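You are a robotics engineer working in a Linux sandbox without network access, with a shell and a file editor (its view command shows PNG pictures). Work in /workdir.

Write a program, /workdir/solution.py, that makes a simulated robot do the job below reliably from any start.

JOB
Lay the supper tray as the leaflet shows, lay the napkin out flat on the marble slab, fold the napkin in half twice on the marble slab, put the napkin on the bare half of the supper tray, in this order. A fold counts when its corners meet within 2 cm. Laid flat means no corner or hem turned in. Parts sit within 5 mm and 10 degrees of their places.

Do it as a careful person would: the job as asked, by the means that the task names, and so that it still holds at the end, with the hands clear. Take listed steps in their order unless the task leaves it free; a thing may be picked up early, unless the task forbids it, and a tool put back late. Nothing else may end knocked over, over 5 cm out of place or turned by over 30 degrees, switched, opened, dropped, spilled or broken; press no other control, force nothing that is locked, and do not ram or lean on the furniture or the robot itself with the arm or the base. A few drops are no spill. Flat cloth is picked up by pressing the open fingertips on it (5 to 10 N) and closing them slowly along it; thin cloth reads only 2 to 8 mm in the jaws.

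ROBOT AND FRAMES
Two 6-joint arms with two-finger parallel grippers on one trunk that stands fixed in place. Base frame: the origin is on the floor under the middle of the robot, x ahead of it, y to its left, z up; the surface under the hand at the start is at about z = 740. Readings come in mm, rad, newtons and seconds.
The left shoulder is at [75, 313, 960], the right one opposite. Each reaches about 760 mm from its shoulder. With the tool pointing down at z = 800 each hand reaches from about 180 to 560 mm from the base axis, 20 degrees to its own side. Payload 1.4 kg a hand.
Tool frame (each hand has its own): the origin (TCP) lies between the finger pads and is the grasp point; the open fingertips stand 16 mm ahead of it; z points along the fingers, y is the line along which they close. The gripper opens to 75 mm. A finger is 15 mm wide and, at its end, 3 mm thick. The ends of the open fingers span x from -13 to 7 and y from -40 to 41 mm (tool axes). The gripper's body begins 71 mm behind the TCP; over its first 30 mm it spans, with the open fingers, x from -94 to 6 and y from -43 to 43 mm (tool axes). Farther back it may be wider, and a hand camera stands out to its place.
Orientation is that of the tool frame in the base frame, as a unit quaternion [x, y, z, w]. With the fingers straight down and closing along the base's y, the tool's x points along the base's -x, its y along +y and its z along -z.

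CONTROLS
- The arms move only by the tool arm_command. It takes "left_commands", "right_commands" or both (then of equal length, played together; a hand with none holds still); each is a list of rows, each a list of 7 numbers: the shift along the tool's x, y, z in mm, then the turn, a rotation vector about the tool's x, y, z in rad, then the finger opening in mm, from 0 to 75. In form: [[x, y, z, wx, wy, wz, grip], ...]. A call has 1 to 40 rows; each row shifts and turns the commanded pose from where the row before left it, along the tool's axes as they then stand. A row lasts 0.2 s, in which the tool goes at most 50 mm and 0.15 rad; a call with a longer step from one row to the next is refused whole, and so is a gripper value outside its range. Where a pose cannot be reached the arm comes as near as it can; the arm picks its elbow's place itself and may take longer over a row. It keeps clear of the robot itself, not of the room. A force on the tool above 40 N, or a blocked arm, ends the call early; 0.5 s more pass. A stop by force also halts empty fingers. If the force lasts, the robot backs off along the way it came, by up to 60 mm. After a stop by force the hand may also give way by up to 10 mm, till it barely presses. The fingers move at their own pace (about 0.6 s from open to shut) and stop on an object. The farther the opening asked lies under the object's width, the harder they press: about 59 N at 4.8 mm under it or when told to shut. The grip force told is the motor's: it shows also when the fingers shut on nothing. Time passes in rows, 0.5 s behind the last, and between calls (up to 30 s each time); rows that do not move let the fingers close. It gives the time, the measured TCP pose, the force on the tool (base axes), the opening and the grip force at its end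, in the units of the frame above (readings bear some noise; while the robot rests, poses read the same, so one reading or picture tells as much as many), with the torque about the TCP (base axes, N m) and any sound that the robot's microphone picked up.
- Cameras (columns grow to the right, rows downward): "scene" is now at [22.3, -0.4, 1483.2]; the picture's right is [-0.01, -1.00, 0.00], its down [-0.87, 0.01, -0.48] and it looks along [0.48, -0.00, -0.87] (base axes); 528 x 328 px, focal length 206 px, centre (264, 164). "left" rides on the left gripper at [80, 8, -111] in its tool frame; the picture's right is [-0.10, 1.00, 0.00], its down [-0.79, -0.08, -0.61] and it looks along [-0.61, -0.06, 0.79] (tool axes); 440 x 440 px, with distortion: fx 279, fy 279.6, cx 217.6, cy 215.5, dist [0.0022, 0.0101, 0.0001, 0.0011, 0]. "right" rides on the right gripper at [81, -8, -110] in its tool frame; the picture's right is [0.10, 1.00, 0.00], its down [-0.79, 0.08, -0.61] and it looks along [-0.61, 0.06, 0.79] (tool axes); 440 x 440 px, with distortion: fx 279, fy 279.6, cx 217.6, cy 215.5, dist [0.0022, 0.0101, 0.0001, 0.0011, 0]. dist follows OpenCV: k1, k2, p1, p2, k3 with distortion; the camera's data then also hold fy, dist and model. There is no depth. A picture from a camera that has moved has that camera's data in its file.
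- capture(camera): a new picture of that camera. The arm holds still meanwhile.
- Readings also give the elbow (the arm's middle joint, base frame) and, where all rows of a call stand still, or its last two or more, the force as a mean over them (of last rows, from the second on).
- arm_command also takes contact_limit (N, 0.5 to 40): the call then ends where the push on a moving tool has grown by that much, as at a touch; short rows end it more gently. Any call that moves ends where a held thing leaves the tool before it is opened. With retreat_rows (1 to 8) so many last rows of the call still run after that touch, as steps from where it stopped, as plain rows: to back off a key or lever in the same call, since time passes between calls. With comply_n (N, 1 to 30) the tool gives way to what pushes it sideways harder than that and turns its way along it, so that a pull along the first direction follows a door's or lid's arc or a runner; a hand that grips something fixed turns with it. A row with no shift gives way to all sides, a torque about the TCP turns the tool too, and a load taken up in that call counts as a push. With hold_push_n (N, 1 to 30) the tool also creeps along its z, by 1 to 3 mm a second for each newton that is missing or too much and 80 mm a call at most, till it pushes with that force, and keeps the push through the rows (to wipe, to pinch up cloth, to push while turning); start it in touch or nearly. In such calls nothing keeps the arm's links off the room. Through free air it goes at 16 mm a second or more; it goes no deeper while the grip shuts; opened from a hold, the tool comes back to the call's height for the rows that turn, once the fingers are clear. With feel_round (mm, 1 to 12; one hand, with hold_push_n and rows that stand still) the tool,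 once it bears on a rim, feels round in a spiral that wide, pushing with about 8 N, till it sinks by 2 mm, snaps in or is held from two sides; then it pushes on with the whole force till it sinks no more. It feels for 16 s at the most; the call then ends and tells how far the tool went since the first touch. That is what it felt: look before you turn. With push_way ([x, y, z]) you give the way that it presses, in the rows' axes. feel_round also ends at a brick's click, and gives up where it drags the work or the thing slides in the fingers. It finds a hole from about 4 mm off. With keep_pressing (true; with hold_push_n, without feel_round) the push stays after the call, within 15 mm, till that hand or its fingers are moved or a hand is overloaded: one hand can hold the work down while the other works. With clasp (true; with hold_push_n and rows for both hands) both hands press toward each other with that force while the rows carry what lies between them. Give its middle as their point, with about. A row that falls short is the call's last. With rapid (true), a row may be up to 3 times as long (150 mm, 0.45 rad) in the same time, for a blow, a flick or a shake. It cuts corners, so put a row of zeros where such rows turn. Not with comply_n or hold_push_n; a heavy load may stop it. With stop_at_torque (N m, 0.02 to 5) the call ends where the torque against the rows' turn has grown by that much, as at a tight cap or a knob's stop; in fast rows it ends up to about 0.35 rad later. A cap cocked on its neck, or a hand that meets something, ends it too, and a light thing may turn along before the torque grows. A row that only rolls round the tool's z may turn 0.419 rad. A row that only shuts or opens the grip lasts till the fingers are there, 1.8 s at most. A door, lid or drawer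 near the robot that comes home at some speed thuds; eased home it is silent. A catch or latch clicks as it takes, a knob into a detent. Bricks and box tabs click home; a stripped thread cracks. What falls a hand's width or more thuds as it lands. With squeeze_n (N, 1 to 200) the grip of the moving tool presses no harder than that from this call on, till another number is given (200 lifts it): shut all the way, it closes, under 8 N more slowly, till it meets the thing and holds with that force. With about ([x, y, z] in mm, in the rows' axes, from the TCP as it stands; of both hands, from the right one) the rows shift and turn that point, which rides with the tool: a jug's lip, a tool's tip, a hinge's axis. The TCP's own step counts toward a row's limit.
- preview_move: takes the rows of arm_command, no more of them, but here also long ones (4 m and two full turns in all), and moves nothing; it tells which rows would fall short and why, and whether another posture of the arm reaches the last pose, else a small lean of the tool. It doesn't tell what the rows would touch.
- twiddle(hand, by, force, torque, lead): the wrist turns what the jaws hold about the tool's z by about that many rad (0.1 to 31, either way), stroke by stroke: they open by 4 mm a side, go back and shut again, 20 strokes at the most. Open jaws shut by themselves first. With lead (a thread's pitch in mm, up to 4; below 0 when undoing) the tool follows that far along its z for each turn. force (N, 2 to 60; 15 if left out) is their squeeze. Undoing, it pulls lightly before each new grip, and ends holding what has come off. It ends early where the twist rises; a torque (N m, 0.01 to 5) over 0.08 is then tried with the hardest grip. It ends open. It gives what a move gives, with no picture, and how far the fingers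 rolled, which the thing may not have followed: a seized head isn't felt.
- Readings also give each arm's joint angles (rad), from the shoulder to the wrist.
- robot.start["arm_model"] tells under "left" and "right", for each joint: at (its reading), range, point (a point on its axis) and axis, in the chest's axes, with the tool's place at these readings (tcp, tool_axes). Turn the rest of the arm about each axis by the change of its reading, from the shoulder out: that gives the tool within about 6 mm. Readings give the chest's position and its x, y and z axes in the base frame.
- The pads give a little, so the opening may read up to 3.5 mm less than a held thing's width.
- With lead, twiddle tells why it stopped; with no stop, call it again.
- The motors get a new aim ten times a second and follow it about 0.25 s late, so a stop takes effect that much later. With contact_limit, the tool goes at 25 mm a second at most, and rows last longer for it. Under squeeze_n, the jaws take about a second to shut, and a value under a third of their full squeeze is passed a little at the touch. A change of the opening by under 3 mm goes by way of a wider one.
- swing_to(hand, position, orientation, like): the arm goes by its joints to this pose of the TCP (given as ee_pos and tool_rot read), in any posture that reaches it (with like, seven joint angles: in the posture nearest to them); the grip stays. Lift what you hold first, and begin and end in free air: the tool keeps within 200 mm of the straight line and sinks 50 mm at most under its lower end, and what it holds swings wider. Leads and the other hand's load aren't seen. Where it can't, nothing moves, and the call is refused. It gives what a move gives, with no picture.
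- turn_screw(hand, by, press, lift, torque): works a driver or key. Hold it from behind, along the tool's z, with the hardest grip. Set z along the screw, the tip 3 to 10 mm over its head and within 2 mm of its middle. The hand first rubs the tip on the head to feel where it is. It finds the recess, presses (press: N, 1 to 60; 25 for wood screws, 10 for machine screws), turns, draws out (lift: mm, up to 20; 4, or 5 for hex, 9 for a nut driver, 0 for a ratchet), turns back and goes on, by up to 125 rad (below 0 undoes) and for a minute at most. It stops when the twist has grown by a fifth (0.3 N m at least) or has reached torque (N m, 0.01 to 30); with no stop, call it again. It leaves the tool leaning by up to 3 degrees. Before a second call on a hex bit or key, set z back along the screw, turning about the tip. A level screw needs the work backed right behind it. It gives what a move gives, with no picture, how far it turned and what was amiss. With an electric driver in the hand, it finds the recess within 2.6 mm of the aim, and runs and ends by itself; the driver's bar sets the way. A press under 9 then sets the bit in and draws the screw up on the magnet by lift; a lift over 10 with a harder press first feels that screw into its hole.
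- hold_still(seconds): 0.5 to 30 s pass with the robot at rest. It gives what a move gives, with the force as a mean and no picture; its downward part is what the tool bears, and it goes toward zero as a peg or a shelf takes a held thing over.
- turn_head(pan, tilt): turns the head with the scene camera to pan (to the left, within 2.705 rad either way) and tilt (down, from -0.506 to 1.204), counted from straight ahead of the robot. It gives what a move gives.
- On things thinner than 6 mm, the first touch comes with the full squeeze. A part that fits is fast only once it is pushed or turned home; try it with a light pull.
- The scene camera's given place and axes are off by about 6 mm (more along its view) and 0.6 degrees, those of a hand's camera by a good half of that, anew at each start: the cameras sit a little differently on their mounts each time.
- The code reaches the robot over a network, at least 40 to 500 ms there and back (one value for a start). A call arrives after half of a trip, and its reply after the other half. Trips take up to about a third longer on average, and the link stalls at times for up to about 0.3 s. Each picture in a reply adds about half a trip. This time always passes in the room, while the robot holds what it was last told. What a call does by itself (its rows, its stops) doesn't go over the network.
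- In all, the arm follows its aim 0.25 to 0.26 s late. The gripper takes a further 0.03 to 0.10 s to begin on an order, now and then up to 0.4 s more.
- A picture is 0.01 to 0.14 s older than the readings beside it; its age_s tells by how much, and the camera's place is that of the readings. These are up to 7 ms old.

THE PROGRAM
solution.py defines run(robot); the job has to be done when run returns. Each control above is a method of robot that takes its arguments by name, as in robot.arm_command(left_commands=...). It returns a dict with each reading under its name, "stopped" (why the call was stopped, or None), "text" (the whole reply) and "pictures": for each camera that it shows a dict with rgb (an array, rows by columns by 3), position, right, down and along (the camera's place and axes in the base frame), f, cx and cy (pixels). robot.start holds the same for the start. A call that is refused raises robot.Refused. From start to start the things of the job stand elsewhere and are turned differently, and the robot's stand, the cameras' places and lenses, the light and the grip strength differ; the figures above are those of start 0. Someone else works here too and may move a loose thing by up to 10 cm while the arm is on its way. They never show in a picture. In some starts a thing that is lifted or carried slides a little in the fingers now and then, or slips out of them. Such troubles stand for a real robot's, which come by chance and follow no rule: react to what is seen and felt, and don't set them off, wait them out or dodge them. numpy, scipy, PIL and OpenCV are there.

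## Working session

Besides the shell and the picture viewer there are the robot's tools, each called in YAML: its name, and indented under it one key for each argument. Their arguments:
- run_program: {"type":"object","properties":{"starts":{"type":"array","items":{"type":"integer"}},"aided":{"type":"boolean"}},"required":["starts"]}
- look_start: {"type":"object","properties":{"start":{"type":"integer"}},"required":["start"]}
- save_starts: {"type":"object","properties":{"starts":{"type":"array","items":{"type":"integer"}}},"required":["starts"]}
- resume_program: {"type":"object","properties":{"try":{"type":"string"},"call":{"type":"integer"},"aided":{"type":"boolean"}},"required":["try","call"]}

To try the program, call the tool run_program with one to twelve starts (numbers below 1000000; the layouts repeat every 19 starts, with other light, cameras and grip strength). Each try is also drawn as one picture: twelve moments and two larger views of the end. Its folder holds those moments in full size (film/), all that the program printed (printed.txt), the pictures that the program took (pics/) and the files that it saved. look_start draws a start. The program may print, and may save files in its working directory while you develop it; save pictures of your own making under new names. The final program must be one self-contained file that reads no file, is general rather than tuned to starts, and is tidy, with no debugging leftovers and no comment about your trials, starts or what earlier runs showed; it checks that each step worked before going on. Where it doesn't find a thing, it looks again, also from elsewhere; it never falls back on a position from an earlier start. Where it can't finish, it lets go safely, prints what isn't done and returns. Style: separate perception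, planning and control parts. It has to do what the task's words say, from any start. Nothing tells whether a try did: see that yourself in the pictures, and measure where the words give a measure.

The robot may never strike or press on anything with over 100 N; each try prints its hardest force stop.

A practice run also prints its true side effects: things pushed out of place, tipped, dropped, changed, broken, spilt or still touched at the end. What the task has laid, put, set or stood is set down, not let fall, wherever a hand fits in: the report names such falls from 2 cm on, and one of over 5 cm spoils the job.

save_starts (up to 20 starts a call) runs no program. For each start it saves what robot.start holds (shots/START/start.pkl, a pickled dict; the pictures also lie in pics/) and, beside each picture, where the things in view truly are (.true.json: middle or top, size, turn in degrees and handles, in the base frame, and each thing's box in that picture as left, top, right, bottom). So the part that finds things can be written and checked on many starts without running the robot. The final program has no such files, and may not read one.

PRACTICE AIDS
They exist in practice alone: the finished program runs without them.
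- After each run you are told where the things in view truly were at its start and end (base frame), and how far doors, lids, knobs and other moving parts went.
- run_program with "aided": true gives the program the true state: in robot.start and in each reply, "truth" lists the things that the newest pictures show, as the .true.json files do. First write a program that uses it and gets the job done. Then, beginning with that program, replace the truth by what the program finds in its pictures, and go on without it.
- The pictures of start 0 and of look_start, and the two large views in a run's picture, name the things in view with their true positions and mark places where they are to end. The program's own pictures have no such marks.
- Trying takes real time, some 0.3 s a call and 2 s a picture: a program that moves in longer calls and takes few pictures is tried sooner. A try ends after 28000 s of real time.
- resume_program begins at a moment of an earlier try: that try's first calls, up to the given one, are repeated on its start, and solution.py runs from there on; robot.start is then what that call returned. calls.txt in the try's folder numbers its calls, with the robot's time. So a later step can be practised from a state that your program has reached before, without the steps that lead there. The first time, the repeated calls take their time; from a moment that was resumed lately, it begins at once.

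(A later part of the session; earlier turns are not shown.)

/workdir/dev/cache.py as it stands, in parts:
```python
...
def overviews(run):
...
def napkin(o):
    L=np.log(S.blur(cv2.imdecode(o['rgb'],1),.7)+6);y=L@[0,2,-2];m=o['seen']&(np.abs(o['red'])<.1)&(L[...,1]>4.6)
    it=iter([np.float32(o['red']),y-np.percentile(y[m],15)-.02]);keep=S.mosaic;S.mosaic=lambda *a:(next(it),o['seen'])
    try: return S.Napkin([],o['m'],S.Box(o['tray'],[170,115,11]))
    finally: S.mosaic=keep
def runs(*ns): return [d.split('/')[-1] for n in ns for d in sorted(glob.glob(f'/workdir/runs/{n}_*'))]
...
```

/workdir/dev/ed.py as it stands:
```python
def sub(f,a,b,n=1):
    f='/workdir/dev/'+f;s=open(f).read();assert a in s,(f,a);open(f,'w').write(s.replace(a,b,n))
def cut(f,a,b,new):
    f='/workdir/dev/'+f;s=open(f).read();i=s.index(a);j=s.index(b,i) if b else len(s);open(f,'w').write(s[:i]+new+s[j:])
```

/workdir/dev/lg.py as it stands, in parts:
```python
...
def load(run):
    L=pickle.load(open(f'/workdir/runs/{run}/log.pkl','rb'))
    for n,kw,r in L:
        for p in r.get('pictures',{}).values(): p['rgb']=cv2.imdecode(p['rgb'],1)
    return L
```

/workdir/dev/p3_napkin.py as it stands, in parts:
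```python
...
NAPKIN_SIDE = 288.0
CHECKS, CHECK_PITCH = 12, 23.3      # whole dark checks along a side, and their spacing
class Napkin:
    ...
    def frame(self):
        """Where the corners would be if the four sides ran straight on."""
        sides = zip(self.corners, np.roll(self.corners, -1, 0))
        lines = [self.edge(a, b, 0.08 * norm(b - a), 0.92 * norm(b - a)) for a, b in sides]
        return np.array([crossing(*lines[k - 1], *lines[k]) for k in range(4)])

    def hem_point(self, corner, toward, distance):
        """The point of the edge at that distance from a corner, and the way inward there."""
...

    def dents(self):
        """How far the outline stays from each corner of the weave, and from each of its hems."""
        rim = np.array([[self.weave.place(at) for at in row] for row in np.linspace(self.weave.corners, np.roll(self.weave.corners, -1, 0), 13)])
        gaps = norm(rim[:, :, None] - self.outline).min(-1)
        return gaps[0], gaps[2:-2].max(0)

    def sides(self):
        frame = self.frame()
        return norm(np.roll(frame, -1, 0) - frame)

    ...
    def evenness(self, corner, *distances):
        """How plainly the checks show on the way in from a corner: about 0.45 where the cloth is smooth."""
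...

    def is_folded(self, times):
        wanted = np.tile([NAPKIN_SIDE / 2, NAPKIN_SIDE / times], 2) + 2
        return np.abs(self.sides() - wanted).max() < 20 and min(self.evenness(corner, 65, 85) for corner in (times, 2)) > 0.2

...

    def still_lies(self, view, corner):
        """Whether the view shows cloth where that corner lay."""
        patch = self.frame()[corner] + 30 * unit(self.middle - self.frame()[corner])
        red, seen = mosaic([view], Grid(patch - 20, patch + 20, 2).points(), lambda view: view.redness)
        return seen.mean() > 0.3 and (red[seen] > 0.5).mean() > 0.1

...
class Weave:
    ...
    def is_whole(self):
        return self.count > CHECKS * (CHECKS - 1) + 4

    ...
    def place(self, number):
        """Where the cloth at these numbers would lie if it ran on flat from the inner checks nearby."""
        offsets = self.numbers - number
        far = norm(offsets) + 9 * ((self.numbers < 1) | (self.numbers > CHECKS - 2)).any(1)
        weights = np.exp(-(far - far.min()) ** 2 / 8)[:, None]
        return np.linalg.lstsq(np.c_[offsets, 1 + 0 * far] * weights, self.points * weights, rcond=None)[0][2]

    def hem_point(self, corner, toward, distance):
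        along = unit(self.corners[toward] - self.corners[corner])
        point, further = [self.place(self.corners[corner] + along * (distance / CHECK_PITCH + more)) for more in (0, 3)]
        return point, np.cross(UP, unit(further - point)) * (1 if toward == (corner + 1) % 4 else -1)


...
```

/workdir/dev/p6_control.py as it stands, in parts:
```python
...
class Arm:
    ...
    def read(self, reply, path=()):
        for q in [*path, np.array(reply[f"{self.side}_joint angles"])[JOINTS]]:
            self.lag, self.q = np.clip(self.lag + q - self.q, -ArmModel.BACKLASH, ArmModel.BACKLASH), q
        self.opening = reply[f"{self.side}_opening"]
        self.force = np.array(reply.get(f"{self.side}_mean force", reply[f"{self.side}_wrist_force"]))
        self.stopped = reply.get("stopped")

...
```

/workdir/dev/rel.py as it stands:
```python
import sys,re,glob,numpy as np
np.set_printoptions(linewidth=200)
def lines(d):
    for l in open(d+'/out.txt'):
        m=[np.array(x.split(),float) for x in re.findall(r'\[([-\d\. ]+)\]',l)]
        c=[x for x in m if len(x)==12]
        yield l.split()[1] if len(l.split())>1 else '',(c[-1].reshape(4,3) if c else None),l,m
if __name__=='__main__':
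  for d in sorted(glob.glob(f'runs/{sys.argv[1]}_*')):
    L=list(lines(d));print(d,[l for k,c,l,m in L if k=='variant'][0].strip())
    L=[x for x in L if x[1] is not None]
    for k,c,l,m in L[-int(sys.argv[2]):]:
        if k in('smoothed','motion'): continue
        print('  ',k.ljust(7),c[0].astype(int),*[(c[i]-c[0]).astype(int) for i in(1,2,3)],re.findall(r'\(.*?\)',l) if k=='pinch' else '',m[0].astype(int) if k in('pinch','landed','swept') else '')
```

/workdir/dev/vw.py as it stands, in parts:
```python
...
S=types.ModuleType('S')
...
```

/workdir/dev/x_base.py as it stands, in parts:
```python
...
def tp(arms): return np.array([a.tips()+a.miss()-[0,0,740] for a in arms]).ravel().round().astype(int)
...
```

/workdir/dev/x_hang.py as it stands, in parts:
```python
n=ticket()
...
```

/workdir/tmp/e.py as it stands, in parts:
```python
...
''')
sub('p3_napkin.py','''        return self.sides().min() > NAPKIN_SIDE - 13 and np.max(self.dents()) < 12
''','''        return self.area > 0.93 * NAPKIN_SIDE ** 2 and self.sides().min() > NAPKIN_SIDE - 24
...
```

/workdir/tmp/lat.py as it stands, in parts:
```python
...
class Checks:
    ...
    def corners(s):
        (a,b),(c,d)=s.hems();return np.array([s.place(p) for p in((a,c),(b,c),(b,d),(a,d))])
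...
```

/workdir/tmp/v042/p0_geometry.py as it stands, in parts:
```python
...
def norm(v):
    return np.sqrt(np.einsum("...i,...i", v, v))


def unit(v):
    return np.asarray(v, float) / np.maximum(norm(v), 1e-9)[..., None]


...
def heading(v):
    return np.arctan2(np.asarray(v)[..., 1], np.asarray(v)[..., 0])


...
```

```bash
cd /workdir/dev; python3 - <<'E'
import pickle,numpy as np
R=pickle.load(open('../tmp/m2.pkl','rb'))
A=np.array([a for n,a in R if a[-1]<47 and not n.startswith('042')]);dx=A[:,-2];print(len(A),dx.mean(),dx.std())
zp=A[:,7]-A[:,1]
for k,nm in((1,'tip'),(2,'F'),(3,'c'),(4,'mid')):
    z=zp-(A[:,7+k]-A[:,1+k]);p=np.polyfit(z,dx,1);print(nm,z.mean().round(1),z.std().round(1),p.round(2),(dx-np.polyval(p,z)).std().round(1))
for nm,z in(('angR',A[:,6]),('angL',A[:,12]),('wR',A[:,3]-A[:,5]),('wL',A[:,9]-A[:,11]),('up-mid',A[:,1]-A[:,5]),('vp-mid',A[:,7]-A[:,11])):
    p=np.polyfit(z,dx,1);print(nm,z.mean().round(1),z.std().round(1),p.round(2),(dx-np.polyval(p,z)).std().round(1))
E
cat p8_items.py | sed -n 1,242p
```

```text
32 -1.870695565238655 9.235007590451708
tip -0.3 3.0 [ 1.61 -1.33] 7.8
F -2.9 6.1 [-0.58 -3.55] 8.5
c -1.4 4.1 [-0.22 -2.18] 9.2
mid -1.5 6.4 [-0.96 -3.33] 6.9
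angR -0.8 4.6 [ 0.34 -1.6 ] 9.1
angL 0.9 3.6 [-0.5  -1.41] 9.1
wR 70.6 3.3 [  1.15 -83.37] 8.4
wL 71.9 1.7 [ -1.82 128.99] 8.7
up-mid -7.1 4.8 [0.96 4.94] 8.0
vp-mid -8.6 4.7 [-0.74 -8.22] 8.6


# ======================================================================================
# The job: the tray
# ======================================================================================

class TrayWork:
    """Puts the items in their places on the tray."""

    SURE = 0.25     # an outline that fits this well is the thing

    def __init__(self, hands, table, views):
        self.hands, self.table, self.items = hands, table, make_items()
        self.tray, self.held = Tray(table.tray, self.items), None
        self.bounds = [130, table.tray.middle[1] - 250], [table.slab.middle[0] + 300, table.wall.middle[1] - 190]
        for item in self.items:
            pose, quality = item.search(views, *self.bounds)
            item.pose = pose if quality > 0.8 * self.SURE else None
        self.napkin = Napkin(views, table.slab.middle, self.tray.box()).box()
        self.note_solids()

    def others(self, item=None):
        return [other.solid() for other in self.items if other is not item and other.pose]

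    def note_solids(self, but=None):
        self.hands.solids = [*self.others(but), *self.tray.solids(), *self.table.solids()]
        if self.napkin and all(self.napkin.distance(solid.middle) > 5 for solid in self.others()):
            self.hands.solids.append(self.napkin)

    def level(self, point):
        """The height of what bears things at that point."""
        decks = [(self.table.board, 10.0), (self.tray.box(), TRAY_FLOOR)]
        return TABLE_Z + sum(height for box, height in decks if box.distance(at_height(point, TABLE_Z + 5)) < 0)

    def resting_places(self, item, origin):
        """Flat, free spots on which the item can be set down for a new grip."""
        slab, board = self.table.slab, self.table.board
        spots = [self.tray.point([-45, 20, 0]), board.middle + board.axes @ [40, 0, 0], origin,
                 *(slab.middle + [[-80, 130, 0], [60, 135, 0], [130, 0, 0], [60, -150, 0]]), self.tray.point([-80, 60, 0])]
        spots = [at_height(spot, self.level(spot)) for spot in spots]
        around = [solid for solid in (self.napkin, self.table.leaflet, *self.others(item), *self.tray.solids()[:6]) if solid]
        rim = (item.ends[1] if item.stands else 60) * way(np.arange(8) * np.pi / 4)
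        return [spot for spot in spots if clearance(spot[None] + 20 * UP, norm(rim[0]), around) > 10
                and all(self.level(point) == spot[2] for point in spot + rim)]

    def find_tray(self):
        hands = self.hands
        for _ in range(2):
            views = hands.look_closely(self.tray.point([105, 0, 16]), [])
            if self.tray.refit(views, self.others()):
                self.note_solids()
                return views
            middle = self.tray.pose[0]
            views = hands.look_over(middle - 230, middle + 230)
            box, quality = find_plate(views, "tray", [170, 115, 11], middle - 130, middle + 130, TABLE_Z + 11, range(-30, 31, 5))
            self.tray = Tray(box, self.items) if quality > 0.15 else self.tray
        raise Trouble("the tray's rings are not in view")

    def find(self, item):
        """Looks closely where the item was; failing that around there, and then everywhere."""
        screens, was = self.others(item), item.pose[0] if item.pose else self.table.board.middle
        for reach in (0, 170, 2000):
            if reach:
                low, high = np.maximum(was[:2] - reach, self.bounds[0]), np.minimum(was[:2] + reach, self.bounds[1])
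                pose, quality = item.search(self.hands.look_over(low, high), low, high, screens)
                item.pose = pose if quality > 0.6 * self.SURE else None
            for _ in range(2 if item.pose else 0):
                self.note_solids()
                views = self.hands.look_closely(item.solid().middle, screens)
                pose, quality = item.search(views, item.pose[0] - 130, item.pose[0] + 130, screens)
                P("found", item.name, round(quality, 2), pose and ie(item, pose))  #D
                if quality < self.SURE:
                    break
                moved, levels = norm(pose[0] - item.pose[0]), self.level(pose[0]) + np.array([0] if item.stands else [0, 10])
                item.pose = item.settled(pose, views, levels, screens)
                if moved < 50:
                    return views
        raise Trouble(f"the {item.name} is not in view")

    def is_seated(self, item, views):
        if norm(item.pose[0] - self.tray.seat(item)[0]) > 25:
            return False
        for view in views:      # each picture is tied to the tray, so that the arm's play drops out
            known = self.tray.pose
            self.tray.refit([view], self.others())
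            if view is not views[0]:
                view.shift(known[0] + known[1] @ item.seat - self.tray.point(item.seat))
                self.tray.pose = known
        seat = self.tray.seat(item)
        item.pose = item.settled(item.pose, views, [seat[0][2] - item.resting(seat, 0)[0][2]], self.others(item))
        miss = item.pose[0] - seat[0]
        P("seated?", item.name, se(item, seat), item.pose[1][:, 2] * 57)  #D
        return norm(miss[:2]) < (4.5 if item.stands else 3.6) and miss[2] < 3.5 and item.pose[1][:, 2] @ seat[1][:, 2] > np.cos(0.08)

    def take(self, arm, item, opening, stops):
        hands = self.hands
        hands.travel(arm, stops[0], opening)
        pose, quality = item.fit_at_rest(item.pose, [arm.look()], self.others(item), 0.1)
        P("hover", round(quality, 2), ie(item, pose))  #D
        if quality < 0.5 * self.SURE or norm(pose[0] - item.pose[0]) > 8:
            raise Trouble(f"the {item.name} has been moved")
        place, axes = arm.model.pose(stops[-1])
        hands.move_straight(arm, (place + at_height(pose[0] - item.pose[0], 0), axes), 9)
        arm.settle(1.5, 3)
        arm.set_grip(np.r_[np.arange(opening - 4, 2 * item.radius - 4, -4), 0, 0])
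        P("shut", arm.opening, arm.miss())  #D
        if not self.holds(arm, item):
            raise Trouble(f"the fingers missed the {item.name}")
        self.held = between_fingers(compose(inverse(arm.pose()), pose))
        self.note_solids(but=item)
        arm.load = Balls(self.held[0] + np.outer(np.linspace(*item.ends, 6), self.held[1][:, 2]), max(item.radius, 12))
        arm.weight = item.weight
        hands.move_straight(arm, arm.model.pose(stops[0]), 10)
        self.see_held(arm, item)

    @staticmethod
    def holds(arm, item):
        return arm.holds() and -6 < arm.opening - 2 * item.radius < 4

    def see_held(self, arm, item, with_tray=False):
        """Renews the item's pose, for it may have slid, and gives that pose in the tool's axes."""
        if not self.holds(arm, item):
            raise Trouble(f"the {item.name} slipped")
        view = arm.look()
        item.pose, slid = item.fit_in_hand(self.held, view, self.others(item))
        held = compose(inverse(view.tool), item.pose)
        self.held = held if slid else self.held
        if with_tray and not self.tray.refit([view], self.others()) and arm.tips()[2] > TABLE_Z + HOVER:
            raise Trouble("the tray has been moved")
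        P("seat" if with_tray else "held", "SLID" * slid, se(item, self.tray.seat(item)) + f" q {self.tray.quality:.2f}" if with_tray else ie(item, item.pose), held[0], held[1][0, 2] * 57.3 // 1)  #D
        return held

    def bring(self, arm, held, target, height, step):
        """Moves the held item to that height above the target, and rights it as far as the arm can."""
        for share in (1, 0.5, 0):
            axes = turn(share * np.cross(arm.axes() @ held[1][:, 2], target[1][:, 2])) @ arm.axes()
            q, good = arm.model.solve(target[0] + np.outer([height, -3], UP) - axes @ held[0], axes, 0)
            if good.all() and arm_clearance(arm.model, q, arm.opening, self.hands.solids).min() > -2:
                break
        self.hands.move_straight(arm, arm.model.pose(q[0]), step)

    def set_down(self, arm, item, target):
        self.hands.travel(arm, plan_setting_down(arm.model, item, self.held, target, self.hands.solids)[0], step=28)
        self.bring(arm, self.see_held(arm, item), target, 14, 7)
        self.bring(arm, self.see_held(arm, item), target, -2, 3)
        item.pose = compose(arm.pose(), self.held)

    def seat(self, arm, item):
        """Lowers the item into its holder by sight; where it lands on the rim, it is lifted and tried again."""
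        hands, tray = self.hands, self.tray
        hands.travel(arm, plan_setting_down(arm.model, item, self.held, tray.seat(item), hands.solids)[0], step=28)
        held = self.see_held(arm, item, with_tray=True)
        self.bring(arm, held, tray.seat(item), 28, 7)
        held, drift, low_end = self.see_held(arm, item, with_tray=True), 0, item.ends[0] * item.stands
        for aside in ((0, 0), (0, 0), (2, 0), (-2, 0), (0, 2), (0, -2), (4, 0), (-4, 0)):
            self.bring(arm, held, tray.seat(item), 13, 4)
            held = self.see_held(arm, item, with_tray=True)
            foot, goal = held[0] + low_end * held[1][:, 2], tray.seat(item)[0] + arm.axes()[:, :2] @ aside * (1 if item.stands else 0.5)
            arm.steer(foot, goal - drift)
            hands.shift([arm], (tray.seat(item)[0][2] - 2 - compose(arm.pose(), held)[0][2]) * UP, 3)
            held = self.see_held(arm, item, with_tray=True)
            P("down", se(item, tray.seat(item)))  #D
            if item.pose[0][2] - tray.seat(item)[0][2] < 4:
                return
            drift = np.clip(drift + 0.5 * (item.pose[0] + low_end * item.pose[1][:, 2] - goal), -2, 2)
            hands.shift([arm], 16 * UP, 4)
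        raise Trouble(f"the {item.name} doesn't go into its holder")

    def put_aside(self, arm, item, origin):
        """Sets a held item down wherever that can be done."""
        if arm.tips()[2] < TABLE_Z + HOVER:
            self.hands.shift([arm], 50 * UP, 8)
        for spot in sorted(self.resting_places(item, origin[0]), key=lambda spot: norm(spot - arm.tips())):
            for axes in (compose(arm.pose(), self.held)[1], origin[1]):
                with suppress(Trouble):
                    return self.set_down(arm, item, item.resting((spot, axes), spot[2]))
        self.set_down(arm, item, origin)

    def release(self, arm):
        arm.load, arm.weight, self.held = None, 0.0, None
        arm.set_grip(np.minimum(arm.opening + np.array([4, 8, 12, 12]), 75))
        self.note_solids()
        if arm.tips()[2] < TABLE_Z + HOVER:
            closing = arm.axes()[:, 1]
            self.hands.shift([arm], HOVER * unit(UP - closing[2] * closing), 10)

    def move(self, item):
        """Takes the item to its seat, or to a place from which it can be taken there."""
        hands, origin, goal = self.hands, item.pose, self.tray.seat(item)
        self.note_solids(but=item)
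        number, opening, stops, target = plan_transfer([arm.model for arm in hands.both], item, goal,
                                                       self.resting_places(item, origin[0]), hands.solids)
        arm = hands.both[number]
        P("PLAN", item.name, arm.side, opening, target is goal, target[0], target[1][:, 2], arm.model.pose(stops[-1])[1][2])  #D
        self.note_solids()
        hands.park(hands.other(arm))
        try:
            self.take(arm, item, opening, stops)
            if target is goal:
                self.seat(arm, item)
            else:
                self.set_down(arm, item, target)
        except Trouble:
            if self.held and self.holds(arm, item):
                self.put_aside(arm, item, origin)
            elif self.held:
                item.pose = item.resting(compose(arm.pose(), self.held), TABLE_Z)
            raise
        finally:
            self.release(arm)

    def lay(self, item):
        reason = "it doesn't stay there"
        for _ in range(9):
            try:
                if self.is_seated(item, self.find(item)):
                    return
                self.move(item)
            except Trouble as trouble:
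                P("TROUBLE", trouble, [a.stopped for a in self.hands.both])  #D
                reason = trouble
                self.find_tray()
        raise Trouble(f"the {item.name} is not in its place: {reason}")

    def lay_all(self):
        self.find_tray()
        for item in self.items:
            self.lay(item)
        self.napkin = None
        self.note_solids()

    def check_all(self):
        """Looks at the laid tray again, and lays anew what has left its place."""
        views = self.find_tray()
        for item in self.items:
            item.pose = self.tray.seat(item)
        self.note_solids()
        fits = [item.fit_at_rest(item.pose, views, self.others(item), 0.1) for item in self.items]
        P('CHECK', [(round(quality, 2), round(norm(pose[0] - item.pose[0]), 1)) for item, (pose, quality) in zip(self.items, fits)])  #D
        for item, (pose, quality) in zip(self.items, fits):
            if quality < 0.5 * self.SURE or norm(pose[0] - item.pose[0]) > 7:
                self.lay(item)
```

```bash
cd /workdir/dev; cat > t_y2.py <<'E'
from cache import *
import re
from rel import lines
R=[]
for r in runs(*sys.argv[1:]):
    d='/workdir/runs/'+r
    if not os.path.exists(d+'/log.pkl'): continue
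    I=None;e={}
    for k,c,l,m in lines(d):
        if c is not None: C=c
        if k=='STAGE' and 'flat' in l and I is None: I=np.argsort(np.arctan2(*(C-C.mean(0))[:,1::-1].T)%(2*np.pi));continue
        if I is None or 'fold1' in e: continue
        c=C[I]
        if k=='LOOK': e['prev']=e.get('last');e['last']=c
        if k=='pinch': e['p']=c,m[0].reshape(2,3);e['w']=[]
        if k=='watch': e['w'].append((c,m[0].reshape(2,2),m[1].reshape(2,3)))
        if k=='landed': e['l']=c,m[0].reshape(2,3)
        if k=='STAGE': e[l.split()[2]]=c
    if 'fold1' not in e: continue
    A=overviews(r);fl=[o for o in A if o['stage']=='flat'][0];N=napkin(fl);C=fl['C'];W=np.array([N.weave.place(c) for c in N.weave.corners]);off=((W[2]-C[I[0]])+(W[1]-C[I[3]]))/2;off[2]=0
    def ax(c):
        y=(c[0]-c[3])*[1,1,0];y/=np.linalg.norm(y);return np.array([y[1],-y[0],0]),y
    c0=e['prev'] if e['prev'] is not None else C[I];x0,y0=ax(c0)
    f=e['fold1'];x,y=ax(f);res=[(f[1]-f[0])@x,(f[2]-f[3])@x,(f[1]+f[2]-f[0]-f[3])@y/2]
    c,t=e['l'];x,y=ax(c);w,we,wt=e['w'][-1];cp,tp=e['p'];w1,_,t1=e['w'][0]
    R.append((r[:3]+r[9:],res+[(c[1]+c[2]-c[0]-c[3])@y/2,(t.mean(0)-(c[0]+c[3])/2-off)@y,off[1],we.mean(0)@y[:2],(c[0]+c[3]-w[0]-w[3])@y/2,(tp.mean(0)-(c0[1]+c0[2])/2-off)@y0,(tp.mean(0)-(c0[0]+c0[3])/2-off)@y0,(t.mean(0)-(c[1]+c[2])/2-off)@y,(wt.mean(0)-(w[0]+w[3])/2-off)@ax(w)[1],(t1.mean(0)-(w1[0]+w1[3])/2-off)@ax(w1)[1],57*x0[1],57*ax(w1)[0][1],57*ax(w)[0][1],57*x[1]]))
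nm='eL eR y hemy tipy off trk slid pin pinF t-hem w2y w1y r0 r1 r2 r3'.split();print('      ',''.join(n.rjust(5) for n in nm))
for n,a in sorted(R,key=lambda r:r[1][2]): print(n.ljust(6),''.join(f'{v:5.0f}' for i,v in enumerate(a)))
A=np.array([a for _,a in R if abs(a[0])<25 and abs(a[1])<25]);print(np.round(A.mean(0)),np.round(A.std(0),1),np.round(np.corrcoef(A.T)[2],2),np.round(np.corrcoef(np.c_[A,A[:,1]-A[:,0]].T)[-1],2),sep='\n')
E
python3 t_y2.py 044 048
```

```text
          eL   eR    y hemy tipy  off  trk slid  pin pinFt-hem  w2y  w1y   r0   r1   r2   r3
048350    -1   -4   -4   -6    3    4    0    2    8   -7    9    4   -3    1    2    1   -1
044255     5   -3   -3   -2    4    3    2    0    5    0    6    4    2    1    1    1    0
048364     5   -2   -0    3    5    2   -1    1    0   -2    2    5   10    1   -2   -2   -2
048363    16   16   -0   -0   -0   11   -7   -0    2   -2   -0    6   17    6    4    4    5
048349     5   14    2   -4    3    3   -3    1    5   -7    7    6   -3    1    3   -2   -3
044274     2    7    2    6    9    1    4   -0    3   -7    3   10    1   -0   -3   -3   -5
044217     4   11    2    6    4   11   -3    2   -2   -6   -2    6    2    3   -0   -0   -2
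044231     2   -2    2   -5    6   -6    4    6    7   -7   10    4    1   -0   -1   -1   -4
048387    -1    7    3    4    9   -3    1    1    7   -5    5    6    7    5    2    2   -0
044273    -1   11    4    7    4    6   -4    0    1   -7   -3   -1    1    3   -3   -3   -3
044216   -13    3    5    1   10   -4    0   -0    7   -8    9    5    1   -4   -3   -3   -4
044211   -10    7    5    2    4    3   -1    1    6  -12    2   -1    3    2   -1   -1   -2
044235    -7    9    6    6    3    7   -2    2   -3   -8   -3    3   -1    1   -1   -2   -4
048383    22   24    7   -1    2    1   -3   -0    4    2    3    3   17    5    3    4    5
044236   -15    6    7    5    4    6    0    1   -1   -6   -1    3   -7   -0   -2   -5   -9
048388    -5   13    7    8    7    5    2    0   -2  -12   -1    6   -4    2   -2   -2   -2
048345    -5    5    8    8    8    5    3    0    0  -12   -0   14    3    5    3    3    2
048369    -6   10    8    4    7    1    1    0    3   -1    3    9    0    0   -3   -3   -4
048344    -4    9    9   17   14    9    2    0    0   -2   -3   21   13    6    5    4    4
044254    -4    3    9    4    7    4    2    0   -4   -1    3    6    4    3    2    2    0
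048382     1   11   10    7   11   10    1   -0    1   -5    4   16    6    3    3    2    2
044230    -8   -1   12    8    7   13    2    0   -3   -9   -2    4   -1    6    5    5    4
044212   -77   37   17    3    5   -0    3    2    5  -15    3   -1    3   -4   -2   -2   -4
[-1.  7.  5.  4.  6.  4.  0.  1.  2. -6.  2.  6.  3.  2.  0.  0. -1.]
[8.4 6.7 4.1 5.2 3.3 4.7 2.7 1.3 3.6 3.9 4.  5.  6.1 2.5 2.7 2.9 3.5]
[-0.41  0.27  1.    0.66  0.5   0.27  0.31 -0.25 -0.54 -0.14 -0.44  0.33 -0.02  0.3   0.18  0.2   0.21]
[-0.67  0.37  0.65  0.53  0.31  0.13  0.04 -0.27 -0.31 -0.43 -0.43  0.07 -0.37 -0.13 -0.28 -0.36 -0.33  1.  ]
```

```bash
cd /workdir/dev; python3 - <<'E'
s=open('t_y2.py').read()
s=s.replace("57*x[1]]))","57*x[1],(tp[0]-N.hem_point(3,0,19)[0])@y0,(tp[1]-N.hem_point(0,3,24)[0])@y0,ex:=(tp.mean(0)-(N.hem_point(3,0,19)[0]+N.hem_point(0,3,24)[0])/2)@y0,gp:=((N.hem_point(2,1,19)[0]+N.hem_point(1,2,24)[0])/2-(c0[0]+c0[3])/2-off)@y0,lx:=(t.mean(0)-(c[0]+c[3])/2-off)@y-gp-we.mean(0)@y[:2],lx-ex]))").replace("r3'","r3 exL exR ex gp lx net'")
open('t_y2.py','w').write(s)
E
python3 t_y2.py 044 048 | cut -c1-22,92-; python3 t_y2.py 044 048 | tail -4
```

```text
          eL   eR    y3  exL  exR   ex   gp   lx  net
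048350    -1   -4   -41   -2   -1   -1    3   -0    1
044255     5   -3   -30    2    3    2    2   -1   -3
048364     5   -2   -02   -1    3    1    2    4    3
048363    16   16   -05    1   14    7   -2    9    2
048349     5   14    23   -0    3    2    3    4    2
044274     2    7    25   -3    4    0    3    3    2
044217     4   11    22   -3    0   -1    2    4    6
044231     2   -2    24    1    2    2    2   -0   -2
048387    -1    7    30    0   -1   -0    3    6    7
044273    -1   11    43    3    2    2    3    5    3
044216   -13    3    54    2    6    4    3    7    3
044211   -10    7    52   -4    7    2    2    2    1
044235    -7    9    64   -0   -1   -1    3    2    2
048383    22   24    75    0    9    5   -1    6    1
044236   -15    6    79   -0    1    1    2    1    1
048388    -5   13    72   -2    1   -0    3    2    3
048345    -5    5    82    2   12    7   -8   13    6
048369    -6   10    84   -3    2   -0    3    3    4
048344    -4    9    94   23   26   24  -20   31    7
044254    -4    3    90    2   -2   -0    2    2    3
048382     1   11   102   10   15   12  -11   21    9
044230    -8   -1   124   11   20   15  -16   21    5
044212   -77   37   174   -3    8    2   -2    4    1
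[-1.  7.  5.  4.  6.  .]
[8.4 6.7 4.1 5.2 3.3 47]
[-0.41  0.27  1.    0. 0.2   0.21  0.45  0.44  0.47 -0.55  0.56  0.55]
[-0.67  0.37  0.65  0.-0.36 -0.33  0.08  0.05  0.07 -0.08  0.18  0.37  1.  ]
[-1.  7.  5.  4.  6.  4.  0.  1.  2. -6.  2.  6.  3.  2.  0.  0. -1.  2.  6.  4. -1.  7.  3.]
[8.4 6.7 4.1 5.2 3.3 4.7 2.7 1.3 3.6 3.9 4.  5.  6.1 2.5 2.7 2.9 3.5 5.9 7.1 6.2 6.5 7.9 2.7]
[-0.41  0.27  1.    0.66  0.5   0.27  0.31 -0.25 -0.54 -0.14 -0.44  0.33 -0.02  0.3   0.18  0.2   0.21  0.45  0.44  0.47 -0.55  0.56  0.55]
[-0.67  0.37  0.65  0.53  0.31  0.13  0.04 -0.27 -0.31 -0.43 -0.43  0.07 -0.37 -0.13 -0.28 -0.36 -0.33  0.08  0.05  0.07 -0.08  0.18  0.37  1.  ]
```

```bash
cd /workdir/dev; cat ed.py
python3 - <<'E'
from ed import *
sub('p3_napkin.py','''    def dents(self):''','''    def counterparts(self, corner, toward, distance):
        """A point of an edge, and the point of the opposite edge on which a fold has to lay it."""
        if self.weave.is_whole():
            return [self.hem_point(*edge, distance)[0] for edge in ((corner, toward), ((2 * corner - toward) % 4, (corner + 2) % 4))]
        point = self.frame()[[corner, toward]].mean(0)
        return [point, 2 * self.frame().mean(0) - point]

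    def dents(self):''')
cut('p3_napkin.py','    def is_folded(self, times):','    def still_lies','''    def misshape(self, times):
        """How far the sides are from those of a napkin folded so many times."""
        return np.abs(self.sides() - np.tile([NAPKIN_SIDE / 2, NAPKIN_SIDE / times], 2) - 2).max()

    def is_folded(self, times):
        return self.misshape(times) < 20 and min(self.evenness(corner, 65, 85) for corner in (times, 2)) > 0.2

    def shortfall(self, toward, flat):
        """How far the top layer of four stays inside the outline beside the open corner, that point, and the way inward.

        flat is the weave as it was before the napkin was folded."""
        hems = flat.corners[1] * [1, -1]
        expected = self.weave.number(self.frame().mean(0)) + [2.95, 2.9]
        number = hems + np.round(expected - hems) + unit(flat.corners[toward] - flat.corners[2])
        point, inward = self.hem_point(2, toward, CHECK_PITCH + 4)
        return (self.weave.place(number) - point) @ inward, point, inward

''')
E
sed -n '/def misshape/,/def glimpse/p' p3_napkin.py
cat > t_gap.py <<'E'
from cache import *
R=[]
for r in runs(*sys.argv[2:]):
    if not os.path.exists(f'/workdir/runs/{r}/log.pkl'): continue
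    A=overviews(r);fl=[o for o in A if o['stage']=='flat'];f1=[o for o in A if o['stage']==sys.argv[1]]
    if not f1: continue
    flat=napkin(fl[0]).weave;C=fl[0]['C'];I=np.argsort(S.heading(C-C.mean(0))%(2*np.pi))
    N=napkin(f1[0]);c=f1[0]['C'][I];F=N.frame();x=S.unit(F[1]+F[2]-F[0]-F[3]);y=np.cross(S.UP,x)
    g=[N.shortfall(t,flat)[0] for t in(1,3)];w=N.weave;hems=flat.corners[1]*[1,-1];ex=w.number(F.mean(0))+[2.95,2.9]-hems
    R.append((r[:3]+r[9:],[S.norm(c[:,None]-c).max(),((c-c[3])@x).max(),g[0],((c-c[3])@y).max(),g[1],*(23.3*(np.round(ex)-ex)),*N.sides(),N.is_folded(2),100*N.evenness(2,65,85),100*N.evenness(2,45),w.count,N.area/288**2*100]))
print('       max  gx est  gy est  ph    | sides         ok  ev  ev45 cnt area')
for nm,a in sorted(R,key=lambda r:r[1][0]): print(nm.ljust(6),''.join(f'{v:4.0f}'+'|'*(i in(6,)) for i,v in enumerate(a)))
E
python3 t_gap.py ironed 042 044 047 048
```

```text
def sub(f,a,b,n=1):
    f='/workdir/dev/'+f;s=open(f).read();assert a in s,(f,a);open(f,'w').write(s.replace(a,b,n))
def cut(f,a,b,new):
    f='/workdir/dev/'+f;s=open(f).read();i=s.index(a);j=s.index(b,i) if b else len(s);open(f,'w').write(s[:i]+new+s[j:])
    def misshape(self, times):
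        """How far the sides are from those of a napkin folded so many times."""
        return np.abs(self.sides() - np.tile([NAPKIN_SIDE / 2, NAPKIN_SIDE / times], 2) - 2).max()

    def is_folded(self, times):
        return self.misshape(times) < 20 and min(self.evenness(corner, 65, 85) for corner in (times, 2)) > 0.2

    def shortfall(self, toward, flat):
        """How far the top layer of four stays inside the outline beside the open corner, that point, and the way inward.

        flat is the weave as it was before the napkin was folded."""
        hems = flat.corners[1] * [1, -1]
        expected = self.weave.number(self.frame().mean(0)) + [2.95, 2.9]
        number = hems + np.round(expected - hems) + unit(flat.corners[toward] - flat.corners[2])
        point, inward = self.hem_point(2, toward, CHECK_PITCH + 4)
        return (self.weave.place(number) - point) @ inward, point, inward

    def still_lies(self, view, corner):
        """Whether the view shows cloth where that corner lay."""
        patch = self.frame()[corner] + 30 * unit(self.middle - self.frame()[corner])
        red, seen = mosaic([view], Grid(patch - 20, patch + 20, 2).points(), lambda view: view.redness)
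        return seen.mean() > 0.3 and (red[seen] > 0.5).mean() > 0.1

    def glimpse(self, view, ahead, spin, shift):
       max  gx est  gy est  ph    | sides         ok  ev  ev45 cnt area
042126    6   0   0   3   0   6   2| 150 148 146 140   1  45  46  42  25
048345    7   5  -1   3  -1   5   5| 148 146 147 148   1  43  47  41  25
044274    8   7   2   4   1   3   1| 148 144 145 143   1  47  46  42  25
048344    9   3   1   9   6   5  -2| 148 147 146 144   1  43  44  42  25
044231   10   5   2   5   4   6  -1| 153 145 140 150   1  42  41  42  25
044254   10   0   2   5   0   6   2| 149 145 143 144   1  45  44  42  25
044217   11   7   1   3   6   2  -0| 148 144 143 141   1  44  41  42  24
047306   11  10   2   6   6   3  -1| 149 143 142 145   1  47  47  42  25
048382   11   6   6   0   1   1   4| 155 138 145 148   1  29  42  41  25
042132   11   6   1   2   2   7   1| 150 144 143 146   1  42  42  42  25
044273   11   8   1   4   1   4   0| 148 143 142 143   1  43  47  42  25
042119   11   9   7   3   5   0   2| 144 150 150 141   1  42  43  40  25
044230   13   5   7   7   9   1  -0| 147 150 144 143   1  39  41  42  25
048388   14  13  10   0   0   1   2| 146 143 152 145   1  43  47  42  25
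048363   17   7   3  14   8   3  -2| 148 153 144 138   1  41  44  42  25
042129   21  10   6  19  23   1  -4| 143 152 147 143   1  26  26  44  25
044235   22  12   6   7  -0   4   2| 150 144 150 146   1  42  45  42  26
042118   23  14   8   0  -2  -0   2| 142 139 143 149   1  42  44  40  24
042130   23  23  18   8  10  -4  -6| 141 150 159 143   1  41  37  41  26
044236   24  21  17   3  -1  -1   2| 152 145 158 145   1  38  34  42  26
047331   24   3   0  16  10   7  -4| 149 150 149 145   1  43  39  42  26
048350   24   0  -2  16  10   7   5| 146 137 156 148   1  44  42  39  25
044216   25   9   4  23  11   4  -5| 148 157 146 140   1  34  33  42  25
047312   25  23  18   6   1  -4   1| 135 141 145 147   1  42  44  35  24
042115   25   0   1  10   0   9   2| 150 146 160 147   1  47  47  45  27
044211   28  17   3  24   7   3  -3| 147 141 145 154   1  37  39  31  25
047330   28   0  -1  22  14   7  -7| 148 150 147 144   1  40  40  42  26
047311   30   0   1  20  12   8  -5| 150 146 155 143   1  40  37  45  26
047293   31   0   3  30  23   9  -4| 147 149 148 142   1  41  15  41  25
047292   33  17   8  12  12   0  -2| 158 161 143 147   1  36  35  40  26
048383   33   9   7   4   7  -0   6| 146 163 162 129   1  39  43  39  26
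047325   37   0 -11  37   8  10  -2| 149 145 138 148   1  38  34  37  25
042120   38  30  25   4   2  -7  -1| 147 142 160 154   1  34  15  35  26
044255   41   0  -6  39  14   9   5| 152 163 156 140   1  37  27  45  27
048349   43  43   5   0  -1   2   3| 151 136 144 154   1  42  22  41  25
048364   45   0  19  30  20  -8  -8| 163 153 164 146   1  37  25  45  28
048369   45  12  11  12   8  -2  -9| 153 141 142 155   1  34  38  34  26
048387   45   0   7  39   3 -10  10| 158 161 153 135   1  34  10  40  27
047288   51  15 487  33 499  -4 -10| 150 160 180 113   0   4  16   2  23
042114   87  47  22  80  11 -10   3| 151 152 152 142   0  15  23  41  26
042123  113  73 290  85 389  10  -0| 144 142 145 149   0  17  40   2  25
042125  198   7 470  15 401   4  -9| 222 118 128 187   0   3  17   2  26
```

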